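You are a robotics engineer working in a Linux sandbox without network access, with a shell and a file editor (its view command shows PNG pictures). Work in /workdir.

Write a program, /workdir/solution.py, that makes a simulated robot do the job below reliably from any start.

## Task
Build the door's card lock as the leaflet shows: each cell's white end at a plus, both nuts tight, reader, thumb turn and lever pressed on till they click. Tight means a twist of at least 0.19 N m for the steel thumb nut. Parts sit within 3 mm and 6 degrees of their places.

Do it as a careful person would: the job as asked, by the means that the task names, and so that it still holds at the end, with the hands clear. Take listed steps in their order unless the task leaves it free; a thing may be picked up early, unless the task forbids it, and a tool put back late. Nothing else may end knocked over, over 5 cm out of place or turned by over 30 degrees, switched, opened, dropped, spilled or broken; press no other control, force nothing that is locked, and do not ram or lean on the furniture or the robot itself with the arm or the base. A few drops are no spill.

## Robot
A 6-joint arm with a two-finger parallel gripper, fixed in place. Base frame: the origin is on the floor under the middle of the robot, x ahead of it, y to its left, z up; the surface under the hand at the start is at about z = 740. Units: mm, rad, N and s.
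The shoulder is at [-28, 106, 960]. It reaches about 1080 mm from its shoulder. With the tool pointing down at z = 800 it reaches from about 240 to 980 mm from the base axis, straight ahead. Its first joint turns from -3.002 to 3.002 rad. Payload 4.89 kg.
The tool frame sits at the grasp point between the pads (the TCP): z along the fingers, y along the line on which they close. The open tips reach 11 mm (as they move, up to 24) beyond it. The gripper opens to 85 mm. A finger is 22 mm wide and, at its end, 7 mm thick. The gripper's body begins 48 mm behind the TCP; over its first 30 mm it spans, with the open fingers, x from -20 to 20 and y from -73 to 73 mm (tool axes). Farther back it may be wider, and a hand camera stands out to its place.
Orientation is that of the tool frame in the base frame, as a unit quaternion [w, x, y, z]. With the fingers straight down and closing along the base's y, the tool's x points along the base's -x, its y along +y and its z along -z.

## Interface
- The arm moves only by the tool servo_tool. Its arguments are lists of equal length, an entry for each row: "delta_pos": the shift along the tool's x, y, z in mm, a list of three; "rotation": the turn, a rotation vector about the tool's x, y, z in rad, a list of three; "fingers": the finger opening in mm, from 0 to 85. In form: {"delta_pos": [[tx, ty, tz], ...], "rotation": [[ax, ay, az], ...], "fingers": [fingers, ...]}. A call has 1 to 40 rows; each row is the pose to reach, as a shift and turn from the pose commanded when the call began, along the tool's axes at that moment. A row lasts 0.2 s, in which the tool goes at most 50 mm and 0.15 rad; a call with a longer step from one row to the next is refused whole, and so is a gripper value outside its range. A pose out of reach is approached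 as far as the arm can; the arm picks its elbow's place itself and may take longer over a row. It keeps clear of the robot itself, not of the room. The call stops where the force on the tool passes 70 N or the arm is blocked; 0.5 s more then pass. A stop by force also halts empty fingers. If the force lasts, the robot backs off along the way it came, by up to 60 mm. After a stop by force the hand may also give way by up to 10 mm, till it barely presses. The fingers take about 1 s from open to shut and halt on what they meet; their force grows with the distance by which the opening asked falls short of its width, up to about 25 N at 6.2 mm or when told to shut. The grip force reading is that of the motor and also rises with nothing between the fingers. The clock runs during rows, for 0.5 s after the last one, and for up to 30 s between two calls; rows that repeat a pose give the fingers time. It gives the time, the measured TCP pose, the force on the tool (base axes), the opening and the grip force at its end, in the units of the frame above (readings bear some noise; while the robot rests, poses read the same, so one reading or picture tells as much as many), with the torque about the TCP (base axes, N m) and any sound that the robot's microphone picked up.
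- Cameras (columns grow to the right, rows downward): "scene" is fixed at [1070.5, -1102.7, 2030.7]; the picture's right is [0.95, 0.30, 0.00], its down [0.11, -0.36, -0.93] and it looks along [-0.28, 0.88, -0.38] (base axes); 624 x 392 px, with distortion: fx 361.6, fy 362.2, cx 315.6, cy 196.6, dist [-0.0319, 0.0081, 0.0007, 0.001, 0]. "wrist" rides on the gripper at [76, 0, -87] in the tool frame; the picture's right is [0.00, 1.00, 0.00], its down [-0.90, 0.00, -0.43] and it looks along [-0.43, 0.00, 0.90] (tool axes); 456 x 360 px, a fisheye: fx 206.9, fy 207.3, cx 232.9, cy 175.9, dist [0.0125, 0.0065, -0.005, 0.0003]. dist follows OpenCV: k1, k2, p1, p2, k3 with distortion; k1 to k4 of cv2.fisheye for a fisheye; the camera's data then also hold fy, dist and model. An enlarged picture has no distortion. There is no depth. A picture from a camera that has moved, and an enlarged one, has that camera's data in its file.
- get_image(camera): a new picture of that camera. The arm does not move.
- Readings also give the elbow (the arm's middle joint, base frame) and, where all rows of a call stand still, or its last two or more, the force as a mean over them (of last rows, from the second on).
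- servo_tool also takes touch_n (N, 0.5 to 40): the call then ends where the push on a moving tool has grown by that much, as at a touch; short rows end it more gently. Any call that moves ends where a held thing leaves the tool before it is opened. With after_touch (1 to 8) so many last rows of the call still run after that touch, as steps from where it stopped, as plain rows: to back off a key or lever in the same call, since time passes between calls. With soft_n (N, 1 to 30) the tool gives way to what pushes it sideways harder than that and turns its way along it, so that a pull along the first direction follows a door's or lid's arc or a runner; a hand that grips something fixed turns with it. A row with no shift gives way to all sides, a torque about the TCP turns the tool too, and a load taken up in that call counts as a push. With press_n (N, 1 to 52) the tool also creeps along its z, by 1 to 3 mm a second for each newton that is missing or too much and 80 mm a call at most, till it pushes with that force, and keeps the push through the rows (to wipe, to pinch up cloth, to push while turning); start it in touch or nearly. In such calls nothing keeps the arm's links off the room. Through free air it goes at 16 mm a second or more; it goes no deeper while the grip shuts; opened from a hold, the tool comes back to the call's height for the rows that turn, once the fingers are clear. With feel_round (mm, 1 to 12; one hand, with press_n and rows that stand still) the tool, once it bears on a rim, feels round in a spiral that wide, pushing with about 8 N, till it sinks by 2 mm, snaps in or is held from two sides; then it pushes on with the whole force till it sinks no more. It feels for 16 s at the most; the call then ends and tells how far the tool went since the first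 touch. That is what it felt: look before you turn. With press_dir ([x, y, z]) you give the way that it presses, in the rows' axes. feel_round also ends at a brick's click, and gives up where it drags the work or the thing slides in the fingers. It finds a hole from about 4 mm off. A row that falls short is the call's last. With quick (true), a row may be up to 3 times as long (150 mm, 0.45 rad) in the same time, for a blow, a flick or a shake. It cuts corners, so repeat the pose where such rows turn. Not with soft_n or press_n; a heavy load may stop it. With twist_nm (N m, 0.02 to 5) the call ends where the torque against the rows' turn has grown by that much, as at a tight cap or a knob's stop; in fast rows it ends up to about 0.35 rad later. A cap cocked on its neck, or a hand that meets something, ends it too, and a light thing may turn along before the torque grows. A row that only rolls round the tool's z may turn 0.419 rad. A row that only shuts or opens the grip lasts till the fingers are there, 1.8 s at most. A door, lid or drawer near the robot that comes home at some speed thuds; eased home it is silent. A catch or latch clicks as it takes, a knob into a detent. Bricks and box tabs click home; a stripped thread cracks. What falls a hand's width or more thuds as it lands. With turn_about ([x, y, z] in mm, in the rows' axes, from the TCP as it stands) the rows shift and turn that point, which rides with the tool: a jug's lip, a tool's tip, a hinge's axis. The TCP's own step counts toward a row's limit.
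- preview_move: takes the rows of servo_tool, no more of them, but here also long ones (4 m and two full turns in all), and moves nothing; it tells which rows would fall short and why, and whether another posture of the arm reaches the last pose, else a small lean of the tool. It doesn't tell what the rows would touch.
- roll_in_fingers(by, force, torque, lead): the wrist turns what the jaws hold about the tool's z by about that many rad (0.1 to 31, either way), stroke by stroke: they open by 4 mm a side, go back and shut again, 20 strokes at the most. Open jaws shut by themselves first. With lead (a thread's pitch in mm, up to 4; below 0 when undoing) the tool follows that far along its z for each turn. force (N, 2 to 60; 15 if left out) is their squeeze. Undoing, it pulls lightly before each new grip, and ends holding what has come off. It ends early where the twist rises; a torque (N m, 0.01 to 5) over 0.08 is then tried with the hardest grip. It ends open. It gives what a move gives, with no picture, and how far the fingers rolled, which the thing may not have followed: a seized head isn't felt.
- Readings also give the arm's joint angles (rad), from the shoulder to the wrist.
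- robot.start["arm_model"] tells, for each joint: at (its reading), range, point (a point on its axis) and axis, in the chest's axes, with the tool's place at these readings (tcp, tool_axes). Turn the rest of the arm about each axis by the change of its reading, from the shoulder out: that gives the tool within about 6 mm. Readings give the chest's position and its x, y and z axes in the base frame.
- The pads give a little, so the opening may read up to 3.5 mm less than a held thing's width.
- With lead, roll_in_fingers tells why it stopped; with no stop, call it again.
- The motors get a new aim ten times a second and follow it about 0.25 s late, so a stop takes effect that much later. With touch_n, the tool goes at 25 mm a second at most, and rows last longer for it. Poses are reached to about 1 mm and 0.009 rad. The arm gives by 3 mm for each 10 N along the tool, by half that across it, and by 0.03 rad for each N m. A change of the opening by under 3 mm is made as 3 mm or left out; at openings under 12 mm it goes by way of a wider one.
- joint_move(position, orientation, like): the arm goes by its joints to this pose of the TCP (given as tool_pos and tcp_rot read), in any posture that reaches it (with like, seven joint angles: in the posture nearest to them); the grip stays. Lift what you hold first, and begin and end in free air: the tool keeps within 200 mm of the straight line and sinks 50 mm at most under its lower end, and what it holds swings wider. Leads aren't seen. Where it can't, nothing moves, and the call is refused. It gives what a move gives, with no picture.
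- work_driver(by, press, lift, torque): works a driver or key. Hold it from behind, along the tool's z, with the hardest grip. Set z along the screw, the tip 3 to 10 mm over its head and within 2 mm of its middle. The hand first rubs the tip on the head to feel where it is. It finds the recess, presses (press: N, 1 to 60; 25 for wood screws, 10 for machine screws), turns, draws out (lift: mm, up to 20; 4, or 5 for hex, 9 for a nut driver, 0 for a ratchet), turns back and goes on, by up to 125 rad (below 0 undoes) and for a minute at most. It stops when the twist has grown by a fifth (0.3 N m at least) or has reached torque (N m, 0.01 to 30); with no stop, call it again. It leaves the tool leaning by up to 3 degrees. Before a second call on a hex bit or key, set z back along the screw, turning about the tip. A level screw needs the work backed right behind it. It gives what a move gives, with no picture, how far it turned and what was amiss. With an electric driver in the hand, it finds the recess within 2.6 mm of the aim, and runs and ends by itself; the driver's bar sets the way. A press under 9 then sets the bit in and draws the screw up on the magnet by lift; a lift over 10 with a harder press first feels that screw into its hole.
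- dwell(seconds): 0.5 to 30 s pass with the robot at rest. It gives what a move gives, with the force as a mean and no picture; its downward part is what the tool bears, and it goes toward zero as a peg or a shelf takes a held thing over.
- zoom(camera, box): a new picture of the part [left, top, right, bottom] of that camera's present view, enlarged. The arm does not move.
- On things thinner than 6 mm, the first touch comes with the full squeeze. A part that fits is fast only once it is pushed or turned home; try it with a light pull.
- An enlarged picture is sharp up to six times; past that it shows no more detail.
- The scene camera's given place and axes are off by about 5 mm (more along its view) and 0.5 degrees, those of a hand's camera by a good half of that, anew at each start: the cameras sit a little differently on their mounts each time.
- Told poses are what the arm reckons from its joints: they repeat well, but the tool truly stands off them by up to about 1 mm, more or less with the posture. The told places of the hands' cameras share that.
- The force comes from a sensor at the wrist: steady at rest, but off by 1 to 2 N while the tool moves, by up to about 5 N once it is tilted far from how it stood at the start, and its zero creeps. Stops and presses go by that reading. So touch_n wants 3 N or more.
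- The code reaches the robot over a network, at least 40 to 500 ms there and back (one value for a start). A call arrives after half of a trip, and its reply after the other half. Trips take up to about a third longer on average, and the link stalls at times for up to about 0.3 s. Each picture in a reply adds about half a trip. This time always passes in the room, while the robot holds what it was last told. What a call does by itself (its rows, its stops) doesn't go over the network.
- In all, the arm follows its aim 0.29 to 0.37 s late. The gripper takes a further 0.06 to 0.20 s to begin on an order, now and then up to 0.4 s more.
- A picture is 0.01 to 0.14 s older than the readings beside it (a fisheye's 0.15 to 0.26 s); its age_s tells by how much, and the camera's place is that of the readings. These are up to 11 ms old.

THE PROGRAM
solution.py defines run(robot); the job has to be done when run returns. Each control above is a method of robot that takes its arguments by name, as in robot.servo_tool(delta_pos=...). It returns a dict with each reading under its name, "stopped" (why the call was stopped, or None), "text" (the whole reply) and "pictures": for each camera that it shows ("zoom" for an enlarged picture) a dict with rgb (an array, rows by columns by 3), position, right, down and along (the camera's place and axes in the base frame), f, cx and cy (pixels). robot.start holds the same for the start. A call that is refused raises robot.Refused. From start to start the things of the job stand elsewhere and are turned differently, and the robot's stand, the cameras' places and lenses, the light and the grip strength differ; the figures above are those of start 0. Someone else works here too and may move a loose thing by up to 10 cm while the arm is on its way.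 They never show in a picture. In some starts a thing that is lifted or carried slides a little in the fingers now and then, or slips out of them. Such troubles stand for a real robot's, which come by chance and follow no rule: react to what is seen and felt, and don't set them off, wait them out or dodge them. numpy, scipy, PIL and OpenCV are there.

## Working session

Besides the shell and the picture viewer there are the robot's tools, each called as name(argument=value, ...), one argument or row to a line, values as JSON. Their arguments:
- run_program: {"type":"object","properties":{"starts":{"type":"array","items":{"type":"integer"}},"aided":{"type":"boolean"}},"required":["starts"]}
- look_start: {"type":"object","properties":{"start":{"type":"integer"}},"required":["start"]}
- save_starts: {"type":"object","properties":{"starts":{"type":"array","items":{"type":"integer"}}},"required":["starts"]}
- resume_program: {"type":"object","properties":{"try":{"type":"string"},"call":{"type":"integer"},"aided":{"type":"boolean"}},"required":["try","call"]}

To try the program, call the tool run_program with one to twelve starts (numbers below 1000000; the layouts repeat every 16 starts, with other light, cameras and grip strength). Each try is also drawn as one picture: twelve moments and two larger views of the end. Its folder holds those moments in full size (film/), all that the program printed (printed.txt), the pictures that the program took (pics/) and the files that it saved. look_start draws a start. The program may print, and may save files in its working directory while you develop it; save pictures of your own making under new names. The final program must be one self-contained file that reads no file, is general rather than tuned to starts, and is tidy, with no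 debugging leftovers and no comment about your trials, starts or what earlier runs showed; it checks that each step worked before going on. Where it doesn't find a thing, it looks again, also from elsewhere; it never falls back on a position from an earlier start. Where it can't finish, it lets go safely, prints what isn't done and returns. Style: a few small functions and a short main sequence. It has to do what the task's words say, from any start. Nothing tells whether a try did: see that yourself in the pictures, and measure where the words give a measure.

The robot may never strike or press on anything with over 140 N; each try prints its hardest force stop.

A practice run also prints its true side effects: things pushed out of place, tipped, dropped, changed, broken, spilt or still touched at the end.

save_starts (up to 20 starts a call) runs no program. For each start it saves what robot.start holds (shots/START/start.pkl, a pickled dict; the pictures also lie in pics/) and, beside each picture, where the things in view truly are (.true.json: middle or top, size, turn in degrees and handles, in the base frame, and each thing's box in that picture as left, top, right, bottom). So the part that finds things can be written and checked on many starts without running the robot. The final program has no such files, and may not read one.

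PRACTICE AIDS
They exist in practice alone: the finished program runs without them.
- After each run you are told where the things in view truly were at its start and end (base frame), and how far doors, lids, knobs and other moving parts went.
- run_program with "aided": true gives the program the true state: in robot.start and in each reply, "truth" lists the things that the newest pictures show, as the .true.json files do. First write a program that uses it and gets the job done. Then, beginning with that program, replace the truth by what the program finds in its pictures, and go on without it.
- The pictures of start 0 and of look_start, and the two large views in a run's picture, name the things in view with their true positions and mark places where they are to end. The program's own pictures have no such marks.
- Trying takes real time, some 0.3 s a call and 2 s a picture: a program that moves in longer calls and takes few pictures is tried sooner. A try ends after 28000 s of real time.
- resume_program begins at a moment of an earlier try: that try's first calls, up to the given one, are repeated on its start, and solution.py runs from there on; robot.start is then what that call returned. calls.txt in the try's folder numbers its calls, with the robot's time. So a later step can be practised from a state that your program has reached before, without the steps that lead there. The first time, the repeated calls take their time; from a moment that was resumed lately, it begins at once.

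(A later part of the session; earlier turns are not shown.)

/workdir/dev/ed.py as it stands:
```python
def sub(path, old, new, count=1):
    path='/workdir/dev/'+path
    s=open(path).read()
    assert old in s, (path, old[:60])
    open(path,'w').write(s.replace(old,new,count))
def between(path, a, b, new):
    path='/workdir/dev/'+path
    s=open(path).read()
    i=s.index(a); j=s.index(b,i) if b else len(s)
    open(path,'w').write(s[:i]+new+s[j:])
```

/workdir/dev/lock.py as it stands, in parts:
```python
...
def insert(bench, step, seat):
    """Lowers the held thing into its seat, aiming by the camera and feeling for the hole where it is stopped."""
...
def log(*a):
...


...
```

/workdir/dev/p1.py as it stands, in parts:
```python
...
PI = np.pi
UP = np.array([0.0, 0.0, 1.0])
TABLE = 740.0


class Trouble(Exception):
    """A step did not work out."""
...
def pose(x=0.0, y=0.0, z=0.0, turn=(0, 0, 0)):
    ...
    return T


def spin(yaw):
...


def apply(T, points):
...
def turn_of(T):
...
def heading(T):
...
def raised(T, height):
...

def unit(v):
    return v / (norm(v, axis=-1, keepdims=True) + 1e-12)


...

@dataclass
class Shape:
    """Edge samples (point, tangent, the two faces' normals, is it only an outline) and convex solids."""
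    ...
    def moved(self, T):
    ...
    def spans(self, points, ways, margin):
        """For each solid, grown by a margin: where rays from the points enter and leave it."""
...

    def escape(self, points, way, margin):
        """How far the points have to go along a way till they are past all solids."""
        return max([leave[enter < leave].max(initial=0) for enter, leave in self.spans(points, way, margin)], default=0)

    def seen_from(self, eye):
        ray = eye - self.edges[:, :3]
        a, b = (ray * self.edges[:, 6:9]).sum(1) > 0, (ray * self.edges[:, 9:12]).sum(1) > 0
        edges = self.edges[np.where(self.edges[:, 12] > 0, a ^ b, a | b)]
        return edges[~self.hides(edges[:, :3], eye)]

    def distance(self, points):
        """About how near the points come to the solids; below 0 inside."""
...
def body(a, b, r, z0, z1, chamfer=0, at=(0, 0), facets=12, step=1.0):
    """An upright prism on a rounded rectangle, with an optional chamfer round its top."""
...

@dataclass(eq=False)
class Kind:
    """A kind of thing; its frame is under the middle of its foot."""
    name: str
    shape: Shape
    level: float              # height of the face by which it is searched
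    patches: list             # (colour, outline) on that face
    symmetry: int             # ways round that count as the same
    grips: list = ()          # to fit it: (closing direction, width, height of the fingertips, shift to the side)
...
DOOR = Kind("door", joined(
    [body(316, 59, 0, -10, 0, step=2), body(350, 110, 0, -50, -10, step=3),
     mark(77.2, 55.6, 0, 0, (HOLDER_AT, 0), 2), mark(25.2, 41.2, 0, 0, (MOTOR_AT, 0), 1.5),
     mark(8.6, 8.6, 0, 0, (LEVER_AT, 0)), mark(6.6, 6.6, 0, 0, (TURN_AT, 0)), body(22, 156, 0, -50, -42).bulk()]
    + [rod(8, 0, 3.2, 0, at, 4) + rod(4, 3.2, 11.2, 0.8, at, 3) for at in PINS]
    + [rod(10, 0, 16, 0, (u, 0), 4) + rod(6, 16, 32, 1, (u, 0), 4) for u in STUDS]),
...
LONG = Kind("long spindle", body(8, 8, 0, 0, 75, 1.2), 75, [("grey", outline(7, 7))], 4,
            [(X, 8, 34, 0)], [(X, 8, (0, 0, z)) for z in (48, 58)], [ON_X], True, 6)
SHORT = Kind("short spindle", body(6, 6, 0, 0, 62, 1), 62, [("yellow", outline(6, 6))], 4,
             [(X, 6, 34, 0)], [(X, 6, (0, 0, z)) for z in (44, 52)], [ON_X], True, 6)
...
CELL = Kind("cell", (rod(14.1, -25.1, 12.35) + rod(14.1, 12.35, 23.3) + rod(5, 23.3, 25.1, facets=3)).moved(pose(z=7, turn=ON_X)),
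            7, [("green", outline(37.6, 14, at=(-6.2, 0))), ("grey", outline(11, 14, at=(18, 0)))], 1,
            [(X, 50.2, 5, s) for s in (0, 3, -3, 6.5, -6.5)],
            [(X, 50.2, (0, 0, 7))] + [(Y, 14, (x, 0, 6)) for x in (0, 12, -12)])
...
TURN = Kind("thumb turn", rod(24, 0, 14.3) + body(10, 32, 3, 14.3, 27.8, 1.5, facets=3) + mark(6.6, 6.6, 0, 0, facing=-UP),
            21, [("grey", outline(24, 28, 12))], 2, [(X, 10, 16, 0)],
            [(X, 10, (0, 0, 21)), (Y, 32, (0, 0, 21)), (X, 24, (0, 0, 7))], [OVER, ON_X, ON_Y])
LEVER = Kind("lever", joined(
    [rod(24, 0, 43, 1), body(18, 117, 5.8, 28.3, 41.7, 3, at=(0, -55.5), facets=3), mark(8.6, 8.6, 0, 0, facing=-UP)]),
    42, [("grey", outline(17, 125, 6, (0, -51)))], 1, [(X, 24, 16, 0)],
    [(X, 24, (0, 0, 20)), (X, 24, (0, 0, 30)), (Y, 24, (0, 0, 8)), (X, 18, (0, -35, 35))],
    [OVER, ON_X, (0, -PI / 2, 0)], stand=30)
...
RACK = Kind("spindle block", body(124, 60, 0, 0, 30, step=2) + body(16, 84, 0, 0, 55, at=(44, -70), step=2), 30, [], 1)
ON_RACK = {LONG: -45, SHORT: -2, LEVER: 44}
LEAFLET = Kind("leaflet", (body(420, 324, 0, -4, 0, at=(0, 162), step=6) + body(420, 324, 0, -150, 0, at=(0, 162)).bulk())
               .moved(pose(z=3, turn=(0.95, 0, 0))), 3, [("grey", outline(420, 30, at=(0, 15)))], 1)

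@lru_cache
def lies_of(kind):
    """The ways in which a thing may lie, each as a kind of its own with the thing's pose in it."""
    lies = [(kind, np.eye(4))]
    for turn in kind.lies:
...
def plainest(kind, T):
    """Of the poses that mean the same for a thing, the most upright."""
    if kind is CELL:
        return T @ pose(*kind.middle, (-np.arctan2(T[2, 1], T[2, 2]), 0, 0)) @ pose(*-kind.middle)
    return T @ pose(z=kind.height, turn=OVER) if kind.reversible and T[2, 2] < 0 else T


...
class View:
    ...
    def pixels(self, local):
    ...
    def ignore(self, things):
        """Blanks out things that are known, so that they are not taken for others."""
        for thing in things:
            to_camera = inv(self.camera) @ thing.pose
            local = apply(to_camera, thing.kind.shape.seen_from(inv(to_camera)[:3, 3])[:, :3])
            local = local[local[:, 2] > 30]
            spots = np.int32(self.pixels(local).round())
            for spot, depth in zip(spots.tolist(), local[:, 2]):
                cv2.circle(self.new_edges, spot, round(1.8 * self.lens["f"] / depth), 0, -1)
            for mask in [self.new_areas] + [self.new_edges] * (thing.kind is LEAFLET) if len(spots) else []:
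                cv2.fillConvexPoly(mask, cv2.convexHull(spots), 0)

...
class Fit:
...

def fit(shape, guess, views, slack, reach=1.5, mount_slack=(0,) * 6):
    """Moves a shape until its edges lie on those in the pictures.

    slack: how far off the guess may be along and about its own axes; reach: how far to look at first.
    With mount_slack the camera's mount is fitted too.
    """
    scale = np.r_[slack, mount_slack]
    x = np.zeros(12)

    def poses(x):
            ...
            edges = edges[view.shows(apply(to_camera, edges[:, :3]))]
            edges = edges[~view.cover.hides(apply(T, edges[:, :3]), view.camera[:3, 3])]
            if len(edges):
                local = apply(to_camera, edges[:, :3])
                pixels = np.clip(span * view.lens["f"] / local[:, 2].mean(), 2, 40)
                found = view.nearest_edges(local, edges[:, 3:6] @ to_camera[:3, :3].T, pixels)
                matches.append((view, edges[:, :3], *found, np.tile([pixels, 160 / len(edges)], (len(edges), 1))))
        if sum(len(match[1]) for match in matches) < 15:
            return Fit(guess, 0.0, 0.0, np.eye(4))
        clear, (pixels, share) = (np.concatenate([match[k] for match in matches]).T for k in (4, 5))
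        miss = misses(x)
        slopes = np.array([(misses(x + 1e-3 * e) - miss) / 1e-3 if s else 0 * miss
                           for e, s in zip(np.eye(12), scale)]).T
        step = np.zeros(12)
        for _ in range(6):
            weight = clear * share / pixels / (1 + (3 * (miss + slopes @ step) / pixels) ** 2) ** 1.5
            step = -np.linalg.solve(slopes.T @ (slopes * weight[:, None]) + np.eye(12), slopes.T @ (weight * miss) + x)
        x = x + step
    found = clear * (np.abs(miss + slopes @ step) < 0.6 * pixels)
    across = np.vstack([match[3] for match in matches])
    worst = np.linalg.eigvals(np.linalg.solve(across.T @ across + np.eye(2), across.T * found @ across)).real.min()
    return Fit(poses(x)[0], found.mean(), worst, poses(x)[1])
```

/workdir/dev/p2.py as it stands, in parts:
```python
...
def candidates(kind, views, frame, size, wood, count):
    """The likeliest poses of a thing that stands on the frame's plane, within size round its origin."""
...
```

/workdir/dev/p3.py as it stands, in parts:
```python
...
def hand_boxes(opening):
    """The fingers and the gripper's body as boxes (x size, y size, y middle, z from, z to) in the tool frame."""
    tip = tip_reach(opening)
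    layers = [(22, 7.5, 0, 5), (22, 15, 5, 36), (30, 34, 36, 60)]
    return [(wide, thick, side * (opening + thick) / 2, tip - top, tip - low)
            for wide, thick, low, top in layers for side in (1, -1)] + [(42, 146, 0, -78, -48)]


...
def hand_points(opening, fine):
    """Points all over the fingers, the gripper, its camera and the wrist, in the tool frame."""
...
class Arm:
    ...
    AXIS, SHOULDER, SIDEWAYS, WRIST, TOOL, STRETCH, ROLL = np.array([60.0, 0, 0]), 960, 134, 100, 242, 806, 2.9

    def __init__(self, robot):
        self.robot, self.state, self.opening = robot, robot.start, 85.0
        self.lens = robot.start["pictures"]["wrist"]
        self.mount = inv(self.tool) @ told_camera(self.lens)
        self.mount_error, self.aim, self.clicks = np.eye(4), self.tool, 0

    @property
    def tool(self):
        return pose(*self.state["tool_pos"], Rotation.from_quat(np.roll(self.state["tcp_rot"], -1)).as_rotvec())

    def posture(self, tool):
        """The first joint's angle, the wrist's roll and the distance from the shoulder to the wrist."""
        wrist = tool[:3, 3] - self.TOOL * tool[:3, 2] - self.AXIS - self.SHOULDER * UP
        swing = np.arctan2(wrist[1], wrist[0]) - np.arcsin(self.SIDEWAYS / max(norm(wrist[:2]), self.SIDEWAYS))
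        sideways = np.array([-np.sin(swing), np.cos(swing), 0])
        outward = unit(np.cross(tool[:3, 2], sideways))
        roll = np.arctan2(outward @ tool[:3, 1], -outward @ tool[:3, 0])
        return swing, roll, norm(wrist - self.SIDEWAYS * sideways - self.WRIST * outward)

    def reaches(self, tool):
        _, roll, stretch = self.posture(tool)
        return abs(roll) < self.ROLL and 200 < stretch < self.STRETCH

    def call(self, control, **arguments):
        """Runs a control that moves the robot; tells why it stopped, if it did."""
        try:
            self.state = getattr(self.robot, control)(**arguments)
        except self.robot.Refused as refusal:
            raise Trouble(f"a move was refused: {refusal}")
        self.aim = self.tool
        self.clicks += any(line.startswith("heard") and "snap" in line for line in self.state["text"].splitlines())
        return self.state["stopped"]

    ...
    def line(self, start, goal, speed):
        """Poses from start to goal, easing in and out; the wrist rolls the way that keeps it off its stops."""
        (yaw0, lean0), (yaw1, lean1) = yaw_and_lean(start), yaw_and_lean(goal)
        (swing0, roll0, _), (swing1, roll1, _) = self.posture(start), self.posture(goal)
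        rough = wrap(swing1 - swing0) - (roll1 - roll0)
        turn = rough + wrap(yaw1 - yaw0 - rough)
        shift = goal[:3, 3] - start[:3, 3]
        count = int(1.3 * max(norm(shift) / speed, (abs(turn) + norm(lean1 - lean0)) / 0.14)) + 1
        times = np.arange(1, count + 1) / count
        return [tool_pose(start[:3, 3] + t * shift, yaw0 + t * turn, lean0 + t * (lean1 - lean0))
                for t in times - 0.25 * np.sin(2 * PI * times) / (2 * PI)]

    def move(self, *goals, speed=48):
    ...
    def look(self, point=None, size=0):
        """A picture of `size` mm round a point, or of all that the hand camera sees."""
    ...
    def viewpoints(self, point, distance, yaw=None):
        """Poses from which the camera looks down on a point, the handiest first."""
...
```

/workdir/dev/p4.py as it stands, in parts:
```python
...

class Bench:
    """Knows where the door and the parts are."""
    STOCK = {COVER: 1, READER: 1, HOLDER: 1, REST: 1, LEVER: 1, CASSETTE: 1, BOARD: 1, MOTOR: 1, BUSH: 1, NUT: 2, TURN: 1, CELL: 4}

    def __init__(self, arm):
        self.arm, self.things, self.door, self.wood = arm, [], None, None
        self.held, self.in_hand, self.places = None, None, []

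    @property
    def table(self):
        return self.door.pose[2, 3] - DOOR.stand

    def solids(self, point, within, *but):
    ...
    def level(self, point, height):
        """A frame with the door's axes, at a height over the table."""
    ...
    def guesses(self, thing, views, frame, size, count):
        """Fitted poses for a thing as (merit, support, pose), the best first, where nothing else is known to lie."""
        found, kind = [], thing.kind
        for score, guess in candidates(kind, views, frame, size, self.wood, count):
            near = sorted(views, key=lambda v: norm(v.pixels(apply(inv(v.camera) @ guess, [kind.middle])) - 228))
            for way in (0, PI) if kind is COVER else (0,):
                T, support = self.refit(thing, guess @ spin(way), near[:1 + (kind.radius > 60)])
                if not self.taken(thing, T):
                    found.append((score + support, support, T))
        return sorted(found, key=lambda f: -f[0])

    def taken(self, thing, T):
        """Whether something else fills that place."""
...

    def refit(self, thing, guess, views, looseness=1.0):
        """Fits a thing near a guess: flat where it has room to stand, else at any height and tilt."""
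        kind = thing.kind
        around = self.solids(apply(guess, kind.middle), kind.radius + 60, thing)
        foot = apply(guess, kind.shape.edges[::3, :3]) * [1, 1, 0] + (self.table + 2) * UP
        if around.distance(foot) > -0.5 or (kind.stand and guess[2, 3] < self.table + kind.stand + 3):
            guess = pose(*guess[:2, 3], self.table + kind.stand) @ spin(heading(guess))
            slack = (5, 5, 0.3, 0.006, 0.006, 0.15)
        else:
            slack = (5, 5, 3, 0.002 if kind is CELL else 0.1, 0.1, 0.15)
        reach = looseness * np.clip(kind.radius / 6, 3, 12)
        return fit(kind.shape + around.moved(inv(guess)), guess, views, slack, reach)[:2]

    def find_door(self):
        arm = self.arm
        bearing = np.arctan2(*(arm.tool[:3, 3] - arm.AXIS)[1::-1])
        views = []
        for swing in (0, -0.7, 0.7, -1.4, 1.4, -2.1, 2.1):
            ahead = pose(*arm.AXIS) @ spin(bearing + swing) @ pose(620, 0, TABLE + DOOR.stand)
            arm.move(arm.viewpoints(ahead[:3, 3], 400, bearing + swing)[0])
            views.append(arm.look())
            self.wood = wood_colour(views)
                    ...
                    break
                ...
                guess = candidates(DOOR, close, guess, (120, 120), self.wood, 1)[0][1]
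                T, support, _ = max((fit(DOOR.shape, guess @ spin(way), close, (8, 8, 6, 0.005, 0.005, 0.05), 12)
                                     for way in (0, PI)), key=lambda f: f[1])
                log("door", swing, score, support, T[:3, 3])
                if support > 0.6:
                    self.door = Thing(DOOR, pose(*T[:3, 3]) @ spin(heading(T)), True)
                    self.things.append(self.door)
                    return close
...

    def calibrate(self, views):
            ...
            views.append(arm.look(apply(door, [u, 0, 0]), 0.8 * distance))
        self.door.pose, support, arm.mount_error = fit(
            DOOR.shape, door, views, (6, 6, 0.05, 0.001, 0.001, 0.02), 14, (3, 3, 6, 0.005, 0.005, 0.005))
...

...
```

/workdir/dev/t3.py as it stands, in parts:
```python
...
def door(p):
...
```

View /workdir/pics/mosaic.png

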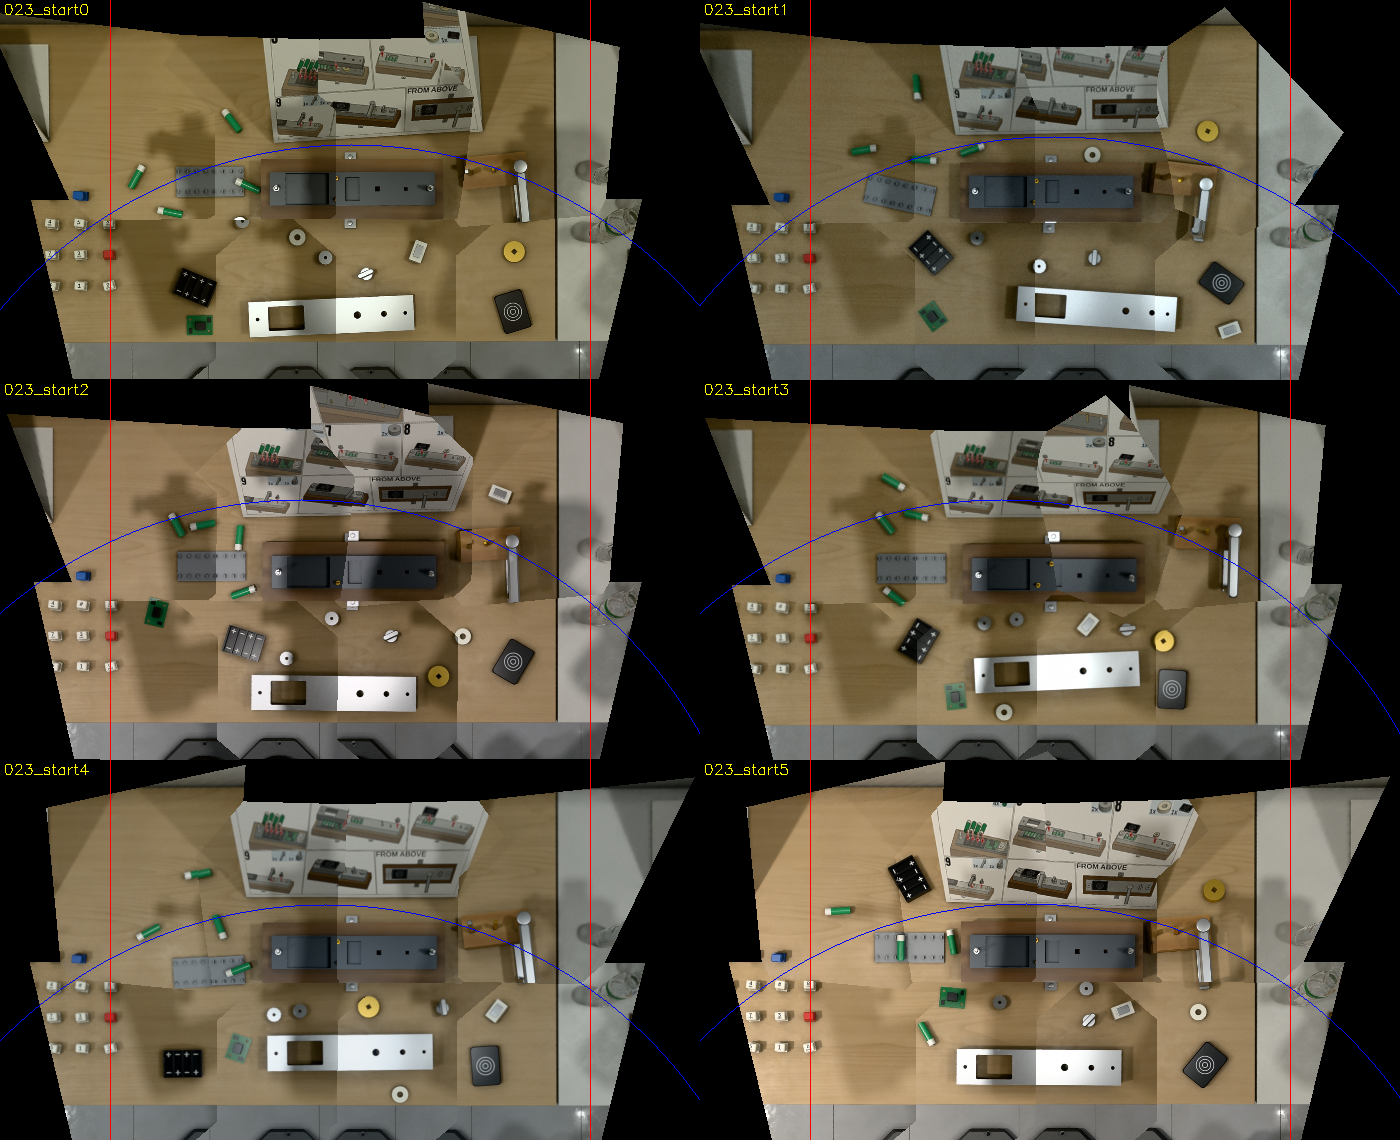

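```bash
cd /workdir && python - <<'E'
import sys; sys.path.insert(0,'/workdir/dev')
from ed import *
# ---- p1
between('p1.py','    def escape(','    def seen_from','''    def escape(self, points, way, margin=0):
        """How far each point has to go along a way till it is past all solids."""
        far = np.zeros(len(points))
        for enter, leave in self.spans(points, way, margin):
            far = np.maximum(far, leave * (enter < leave))
        return far

''')
sub('p1.py','''def unit(v):''','''def tipped(point, turn):
    """A turn about a point."""
    return pose(*point, turn) @ pose(*-np.asarray(point))


def lean_of(tool):
    return np.arccos(np.clip(-tool[2, 2], -1, 1))


def unit(v):''')
sub('p1.py','''        return T @ pose(*kind.middle, (-np.arctan2(T[2, 1], T[2, 2]), 0, 0)) @ pose(*-kind.middle)''',
 '''        return T @ tipped(kind.middle, (-np.arctan2(T[2, 1], T[2, 2]), 0, 0))''')
sub('p1.py','''

@lru_cache
def lies_of''','''NEIGHBOURS = Kind("neighbours", body(300, 800, 0, 0, 30, at=(-615, 0), step=9) + body(300, 800, 0, 0, 200, at=(600, 0), step=9),
                  0, [], 1)


@lru_cache
def lies_of''')
sub('p1.py','''            for mask in [self.new_areas] + [self.new_edges] * (thing.kind is LEAFLET) if len(spots) else []:
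''','''            for mask in [self.new_areas] + [self.new_edges] * (thing.kind is LEAFLET) if len(spots) else []:
''')
# ---- p3
sub('p3.py','''    return [(wide, thick, side * (opening + thick) / 2, tip - top, tip - low)
            for wide, thick, low, top in layers for side in (1, -1)] + [(42, 146, 0, -78, -48)]''',
'''    knuckles = np.interp(opening, [0, 23, 50, 85], [126, 132, 136, 146])
    return [(wide, thick, side * (opening + thick) / 2, tip - top, tip - low)
            for wide, thick, low, top in layers for side in (1, -1)] + [(42, knuckles, 0, -78, -48)]''')
between('p3.py','    def posture(','    def call(','''    def posture(self, tool):
        """The first joint's angle, the wrist's roll, and the middles of the wrist's first joint and the forearm's end."""
        wrist = tool[:3, 3] - self.TOOL * tool[:3, 2] - self.AXIS
        swing = np.arctan2(wrist[1], wrist[0]) - np.arcsin(self.SIDEWAYS / max(norm(wrist[:2]), self.SIDEWAYS))
        sideways = np.array([-np.sin(swing), np.cos(swing), 0])
        outward = unit(np.cross(tool[:3, 2], sideways))
        roll = np.arctan2(outward @ tool[:3, 1], -outward @ tool[:3, 0])
        return swing, roll, self.AXIS + wrist - self.WRIST * outward - np.outer([0, self.SIDEWAYS], sideways)

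    def reaches(self, tool):
        _, roll, joints = self.posture(tool)
        return abs(roll) < self.ROLL and 200 < norm(joints[1] - self.AXIS - self.SHOULDER * UP) < self.STRETCH

''')
sub('p3.py','''        count = int(1.3 * max(norm(shift) / speed, (abs(turn) + norm(lean1 - lean0)) / 0.14)) + 1
''','''        count = int(1.3 * max(norm(shift), 340 * (abs(turn) + norm(lean1 - lean0))) / speed) + 1
''')
E
python - <<'E'
import sys; sys.path.insert(0,'/workdir/dev')
from ed import *
# ---- p4
between('p4.py','@dataclass(eq=False)\nclass Thing','    @property\n    def middle','''@dataclass(eq=False)
class Thing:
    kind: Kind
    pose: np.ndarray = None
    fitted: bool = False
    astray: bool = False  # it may lie anywhere and any way up

''')
between('p4.py','    def refit(','    def find_door','''    def refit(self, thing, guess, views):
        """Fits a thing near a guess: flat where it stands upright with room round it, else at any height and tilt."""
        kind = thing.kind
        around = self.solids(apply(guess, kind.middle), kind.radius + 60, thing)
        foot = apply(guess, kind.points) * [1, 1, 0] + (self.table + 2) * UP
        upright = guess[2, 2] > 0.998 and abs(guess[2, 3] - self.table - kind.stand) < 2
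        if upright and (kind.stand or around.distance(foot) > -0.5):
            guess = pose(*guess[:2, 3], self.table + kind.stand) @ spin(heading(guess))
            slack = (5, 5, 0.3, 0.006, 0.006, 0.15)
        else:
            slack = (5, 5, 3, 0.002 if kind is CELL else 0.1, 0.1, 0.15)
        return fit(kind.shape + around.moved(inv(guess)), guess, views, slack, np.clip(kind.radius / 6, 3, 12))

''')
sub('p4.py','''                T, support = self.refit(thing, guess @ spin(way), near[:1 + (kind.radius > 60)])
                if not self.taken(thing, T):
                    found.append((score + support, support, T))
        return sorted(found, key=lambda f: -f[0])''','''                best = self.refit(thing, guess @ spin(way), near[:1 + (kind.radius > 60)])
                if not self.taken(thing, best.pose):
                    found.append((score + best.support, best))
        return [best for _, best in sorted(found, key=lambda f: -f[0])]''')
sub('p4.py','''"""Fitted poses for a thing as (merit, support, pose), the best first, where nothing else is known to lie."""''','''"""Fits of an upright thing, the best first, where nothing else is known to lie."""''')
sub('p4.py','''            near = sorted(views, key=lambda v: norm(v.pixels(apply(inv(v.camera) @ guess, [kind.middle])) - 228))
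''','''            near = nearest_views(views, apply(guess, kind.middle))
''')
sub('p4.py','''class Bench:''','''def nearest_views(views, point):
    return sorted(views, key=lambda view: -unit(apply(inv(view.camera), point))[2])


class Bench:''')
sub('p4.py','''                T, support, _ = max((fit(DOOR.shape, guess @ spin(way), close, (8, 8, 6, 0.005, 0.005, 0.05), 12)
                                     for way in (0, PI)), key=lambda f: f[1])
                log("door", swing, score, support, T[:3, 3])
                if support > 0.6:
                    self.door = Thing(DOOR, pose(*T[:3, 3]) @ spin(heading(T)), True)
''','''                best = max(fit(DOOR.shape, guess @ spin(way), close, (8, 8, 6, 0.005, 0.005, 0.05), 12) for way in (0, PI))
                log("door", swing, score, best.support, best.pose[:3, 3])
                if best.support > 0.6:
                    self.door = Thing(DOOR, pose(*best.pose[:3, 3]) @ spin(heading(best.pose)), True)
''')
between('p1.py','@dataclass\nclass Fit','def fit(','''@dataclass(order=True)
class Fit:
    support: float                            # the share of the visible edges that were found
    worst: float                              # that share in the direction in which it is least
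    pose: np.ndarray = field(compare=False)
    mount: np.ndarray = field(compare=False)  # the correction to the camera's mount


''')
sub('p1.py','Fit(guess, 0.0, 0.0, np.eye(4))','Fit(0.0, 0.0, guess, np.eye(4))')
sub('p1.py','Fit(poses(x)[0], found.mean(), worst, poses(x)[1])','Fit(found.mean(), worst, *poses(x))')
between('p4.py','        self.door.pose, support, arm.mount_error = fit(',None,'''        best = fit(DOOR.shape, door, views, (6, 6, 0.05, 0.001, 0.001, 0.02), 14, (3, 3, 6, 0.005, 0.005, 0.005))
        log("calib", best.support, best.pose[:3, 3], turn_of(best.pose), best.mount[:3, 3], 1000 * turn_of(best.mount))
        if best.support < 0.7:
            raise Trouble("the pictures of the door do not agree")
        self.door.pose, arm.mount_error = best.pose, best.mount

    def overview(self):
        facing = heading(self.door.pose) + PI / 2
        views = []
        for u, v in ((-390, -190), (-390, 100), (-150, 100), (90, 100), (330, 100), (330, -190), (90, -190), (-150, -190)):
            point = apply(self.door.pose, [u, v, -DOOR.stand])
            self.travel(self.arm.viewpoints(point, 430, facing)[0])
            views.append(self.arm.look(point, 350))
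        return views

    def survey(self):
        """Finds the leaflet and all the parts."""
        middle, views = self.door.pose[:3, 3], self.overview()
        behind = self.level(apply(self.door.pose, [0, 160, 0]), 0)
        self.things += [Thing(LEAFLET, f.pose) for f in self.guesses(Thing(LEAFLET), views, behind, (400, 180), 3)[:1]]
        self.things.append(Thing(NEIGHBOURS, self.level(middle, 0)))
        for kind, number in self.STOCK.items():
            found = self.guesses(Thing(kind), views, self.level(middle, kind.stand), self.SIZE, 2 * number + 5)
            for _ in range(number):
                thing = Thing(kind, self.door.pose, astray=True)
                found = [f for f in found if not self.taken(thing, f.pose)]
                if found:
                    log("survey", kind.name, found[0].support, apply(inv(self.door.pose), found[0].pose[:3, 3]))
                    thing = Thing(kind, found.pop(0).pose)
                self.things.append(thing)
        self.places = [t.middle for t in self.things if t.kind in self.STOCK]
        lever, = self.loose(LEVER)
        self.locate(lever)
        rack = lever.pose @ pose(-ON_RACK[LEVER], 0, -LEVER.stand)
        self.things += [Thing(RACK, rack)] + [Thing(k, rack @ pose(ON_RACK[k], 0, k.stand)) for k in (LONG, SHORT)]

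    def loose(self, kind):
        return [t for t in self.things if t.kind is kind and not t.fitted]

    def free_places(self, thing):
        """Poses for a thing on the table, between the places where things lay: within easy reach, with room all round."""
        spots = [(a + b) / 2 for a, b in product(self.places, repeat=2) if a[0] <= b[0]]
        spots = [spot for spot in spots if 380 < norm((spot - self.arm.AXIS)[:2]) < 780]
        foot = np.vstack([thing.kind.points, thing.kind.points / 2]) * [1, 1, 0] + 2 * UP
        ranked = []
        for spot in spots:
            around = self.solids(spot, thing.kind.radius + 50, thing)
            for way in range(4):
                T = self.level(spot, 0) @ spin(way * PI / 2)
                gap = around.distance(apply(T, foot))
                if gap > 12:
                    ranked.append((norm(spot - thing.middle) - 12 * min(gap, 50), T))
        ranked.sort(key=lambda r: r[0])
        return [T @ spin(turn) for _, T in ranked[:24] for turn in ((0, PI / 4) if thing.kind.radius < 50 else (0,))]

    def ground(self, points, margin):
        """The height of whatever lies under each point, grown by a margin."""
        feet, heights = points * [1, 1, 0] + self.table * UP, np.zeros(len(points))
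        for t in self.things:
            near = np.flatnonzero(norm((points - t.middle)[:, :2], axis=1) < t.kind.radius + 2 * margin)
            if t is not self.held:
                heights[near] = np.maximum(heights[near], t.kind.shape.escape(apply(inv(t.pose), feet[near]), t.pose[2, :3], margin))
        return self.table + heights

    def route(self, *goals):
        """Poses that lead over the goals and clear everything; what the hand holds is kept low."""
        arm, path = self.arm, [self.arm.aim]
        points, pace, floor = hand_points(round(max(arm.opening, arm.state["grip_width"])), 7), 3, 45
        if self.held:
            points, pace, floor = np.vstack([points, apply(self.in_hand, self.held.kind.points)]), 2, 18
        for goal in goals:
            path += arm.line(path[-1], goal, 12)
        swept = np.vstack([apply(T, points) for T in path])
        lifts = (np.maximum(self.ground(swept, 12), self.table + floor) - swept[:, 2]).reshape(len(path), -1).max(1)
        heights = [T[2, 3] + (lift if self.held else max(lift, 0)) for T, lift in zip(path, lifts)]
        stops = [0, *range(0, len(path), pace), len(path) - 1, len(path) - 1]
        return [raised(path[k], max(heights[max(0, k - pace):k + pace + 1]) - path[k][2, 3]) for k in stops]

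    def travel(self, goal):
        """Goes up, over and down; a part is taken round the front of the door where that keeps it lower."""
        routes = [self.route(goal)]
        if self.held:
            across = apply(inv(self.door.pose) @ goal @ self.in_hand, self.held.kind.middle)[1]
            front = pose(*-(across + 70 + self.held.kind.radius) * self.door.pose[:3, 1]) @ goal
            routes += [self.route(front, goal)] if abs(across) < 60 and self.arm.reaches(front) else []
            routes.sort(key=lambda route: sum(((T @ self.in_hand)[2, 3] - self.table) ** 2 for T in route))
        self.arm.move(*routes[0], goal)

    def look_down(self, point, distance, size, yaw=None, aside=0):
        points = hand_points(self.arm.opening, 12)
        for tool in self.arm.viewpoints(point + aside, distance, yaw):
            if self.solids(tool[:3, 3], 230).distance(apply(tool, points)) > 15:
                self.travel(tool)
                return self.arm.look(point, size)
        raise Trouble("there is no room to look from")

    def inspect(self, thing):
        """Looks closely at the place where a thing stood upright; gives the picture if it is still there."""
        kind, middle = thing.kind, thing.middle
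        views = [self.look_down(middle, max(260 + self.table - middle[2], 2 * kind.radius), 2 * kind.radius + 60)]
        best = self.refit(thing, thing.pose, views)
        log("inspect", kind.name, best.support, best.worst, (inv(thing.pose) @ best.pose)[:3, 3])
        if best.support < 0.75:
            frame = self.level(middle, thing.pose[2, 3] - self.table)
            best = max([best] + self.guesses(thing, views, frame, (50, 50), 3)[:1])
            log("   again", best.support, best.worst, (inv(thing.pose) @ best.pose)[:3, 3])
        if best.support > 0.5:
            thing.pose = best.pose
            return views

    def rate(self, thing, guess, views, depth):
        """Fits a thing freely. Its support shrinks as it sinks towards `depth` into the table or other things."""
        kind, centred = thing.kind, guess @ pose(*thing.kind.middle)
        around = self.solids(centred[:3, 3], kind.radius + 60, thing)
        shape = kind.shape.moved(pose(*-kind.middle)) + around.moved(inv(centred))
        best = fit(shape, centred, views, (5, 5, 5, 0.2, 0.2, 0.2), np.clip(kind.radius / 4, 5, 12))
        best.pose = plainest(kind, best.pose @ pose(*-kind.middle))
        points = apply(best.pose, kind.points)
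        sunk = max(self.table - points[:, 2].min(), -around.distance(points))
        best.support = (best.support + best.worst) / 2 * np.clip((depth - sunk) / 5, 0, 1)
        return best

    def hunches(self, thing, views, point, size, heights, count):
        """For each way that a thing may lie, its likeliest poses as (score, pose); known things are left aside."""
        for view in views:
            view.ignore(t for t in self.things if t is not thing and t.kind is not NEIGHBOURS)
        for lie, in_lie in lies_of(thing.kind):
            found = [c for height in heights for c in candidates(lie, views, self.level(point, height), size, self.wood, count)]
            yield from ((score, T @ in_lie) for score, T in sorted(found, key=lambda c: -c[0])[:count + 1])

    def leads(self, thing, views, point, size):
        """The places that are most worth a close look for a thing."""
        found, places = [], []
        for score, guess in self.hunches(thing, views, point, size, (0, DOOR.stand), 3 + len(views) // 2):
            best = self.rate(thing, guess, nearest_views(views, apply(guess, thing.kind.middle))[:1], 25)
            found.append((score + best.support, apply(best.pose, thing.kind.middle)))
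        for merit, place in sorted(found, key=lambda f: -f[0]):
            if merit > 0.8 and all(norm((place - other)[:2]) > 30 for other in places):
                places.append(place)
        log("leads", [apply(inv(self.door.pose), p).round() for p in places[:5]])
        return places[:5]

    def examine(self, thing, point):
        """Looks from three sides for a thing that lies near a point, any way up; gives the pictures if it is there."""
        kind, turn = thing.kind, CHANCE.uniform(0, PI)
        views = [self.look_down(point, max(270, 2 * kind.radius), 2 * kind.radius + 80, aside=apply(spin(turn + way), [65, 0, 0]))
                 for way in (0, 2.1, 4.2)]

        def merit(found):
            return (found.support - 0.33) * len(kind.shape.seen_from((inv(found.pose) @ views[0].camera)[:3, 3]))

        guesses = [T for _, T in self.hunches(thing, views, point, (60, 60), range(0, 80, 10), 2)] + [thing.pose]
        best = max((self.rate(thing, guess, views, 9) for guess in guesses), key=merit)
        for _ in range(12):
            if 0.25 < best.support < 0.75:
                shake = pose(z=CHANCE.normal(2, 4)) @ tipped(apply(best.pose, kind.middle), CHANCE.normal(0, (0.25, 0.25, 0.03)))
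                best = max(best, self.rate(thing, shake @ best.pose, views, 9), key=merit)
        log("examine", kind.name, best.support, apply(best.pose, kind.middle), "door", apply(inv(self.door.pose) @ best.pose, kind.middle), "tilt", np.degrees(np.arccos(best.pose[2, 2].clip(-1, 1))))
        if best.support > 0.45:
            thing.pose = best.pose
            return views

    def locate(self, thing):
        """Finds a loose thing: where it was, round that place, or anywhere on the bench. Gives pictures of it."""
        def looks():
            place = thing.middle
            yield self.examine(thing, place) if thing.astray else self.inspect(thing)
            for lead in self.leads(thing, [self.look_down(place, 420, 350)], place, (330, 330))[:3]:
                yield self.examine(thing, lead)
            for lead in self.leads(thing, self.overview(), self.door.pose[:3, 3], self.SIZE):
                yield self.examine(thing, lead)

        views = next(filter(None, looks()), None)
        if not views:
            raise Trouble(f"the {thing.kind.name} was not found")
        return views
''')
sub('p4.py','''NUT: 2, TURN: 1, CELL: 4}
''','''NUT: 2, TURN: 1, CELL: 4}
    SIZE = (1040, 660)
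''')
sub('p1.py','''TABLE = 740.0
''','''TABLE = 740.0
CHANCE = np.random.default_rng(0)
''')
E
```

```text
(no output)
```

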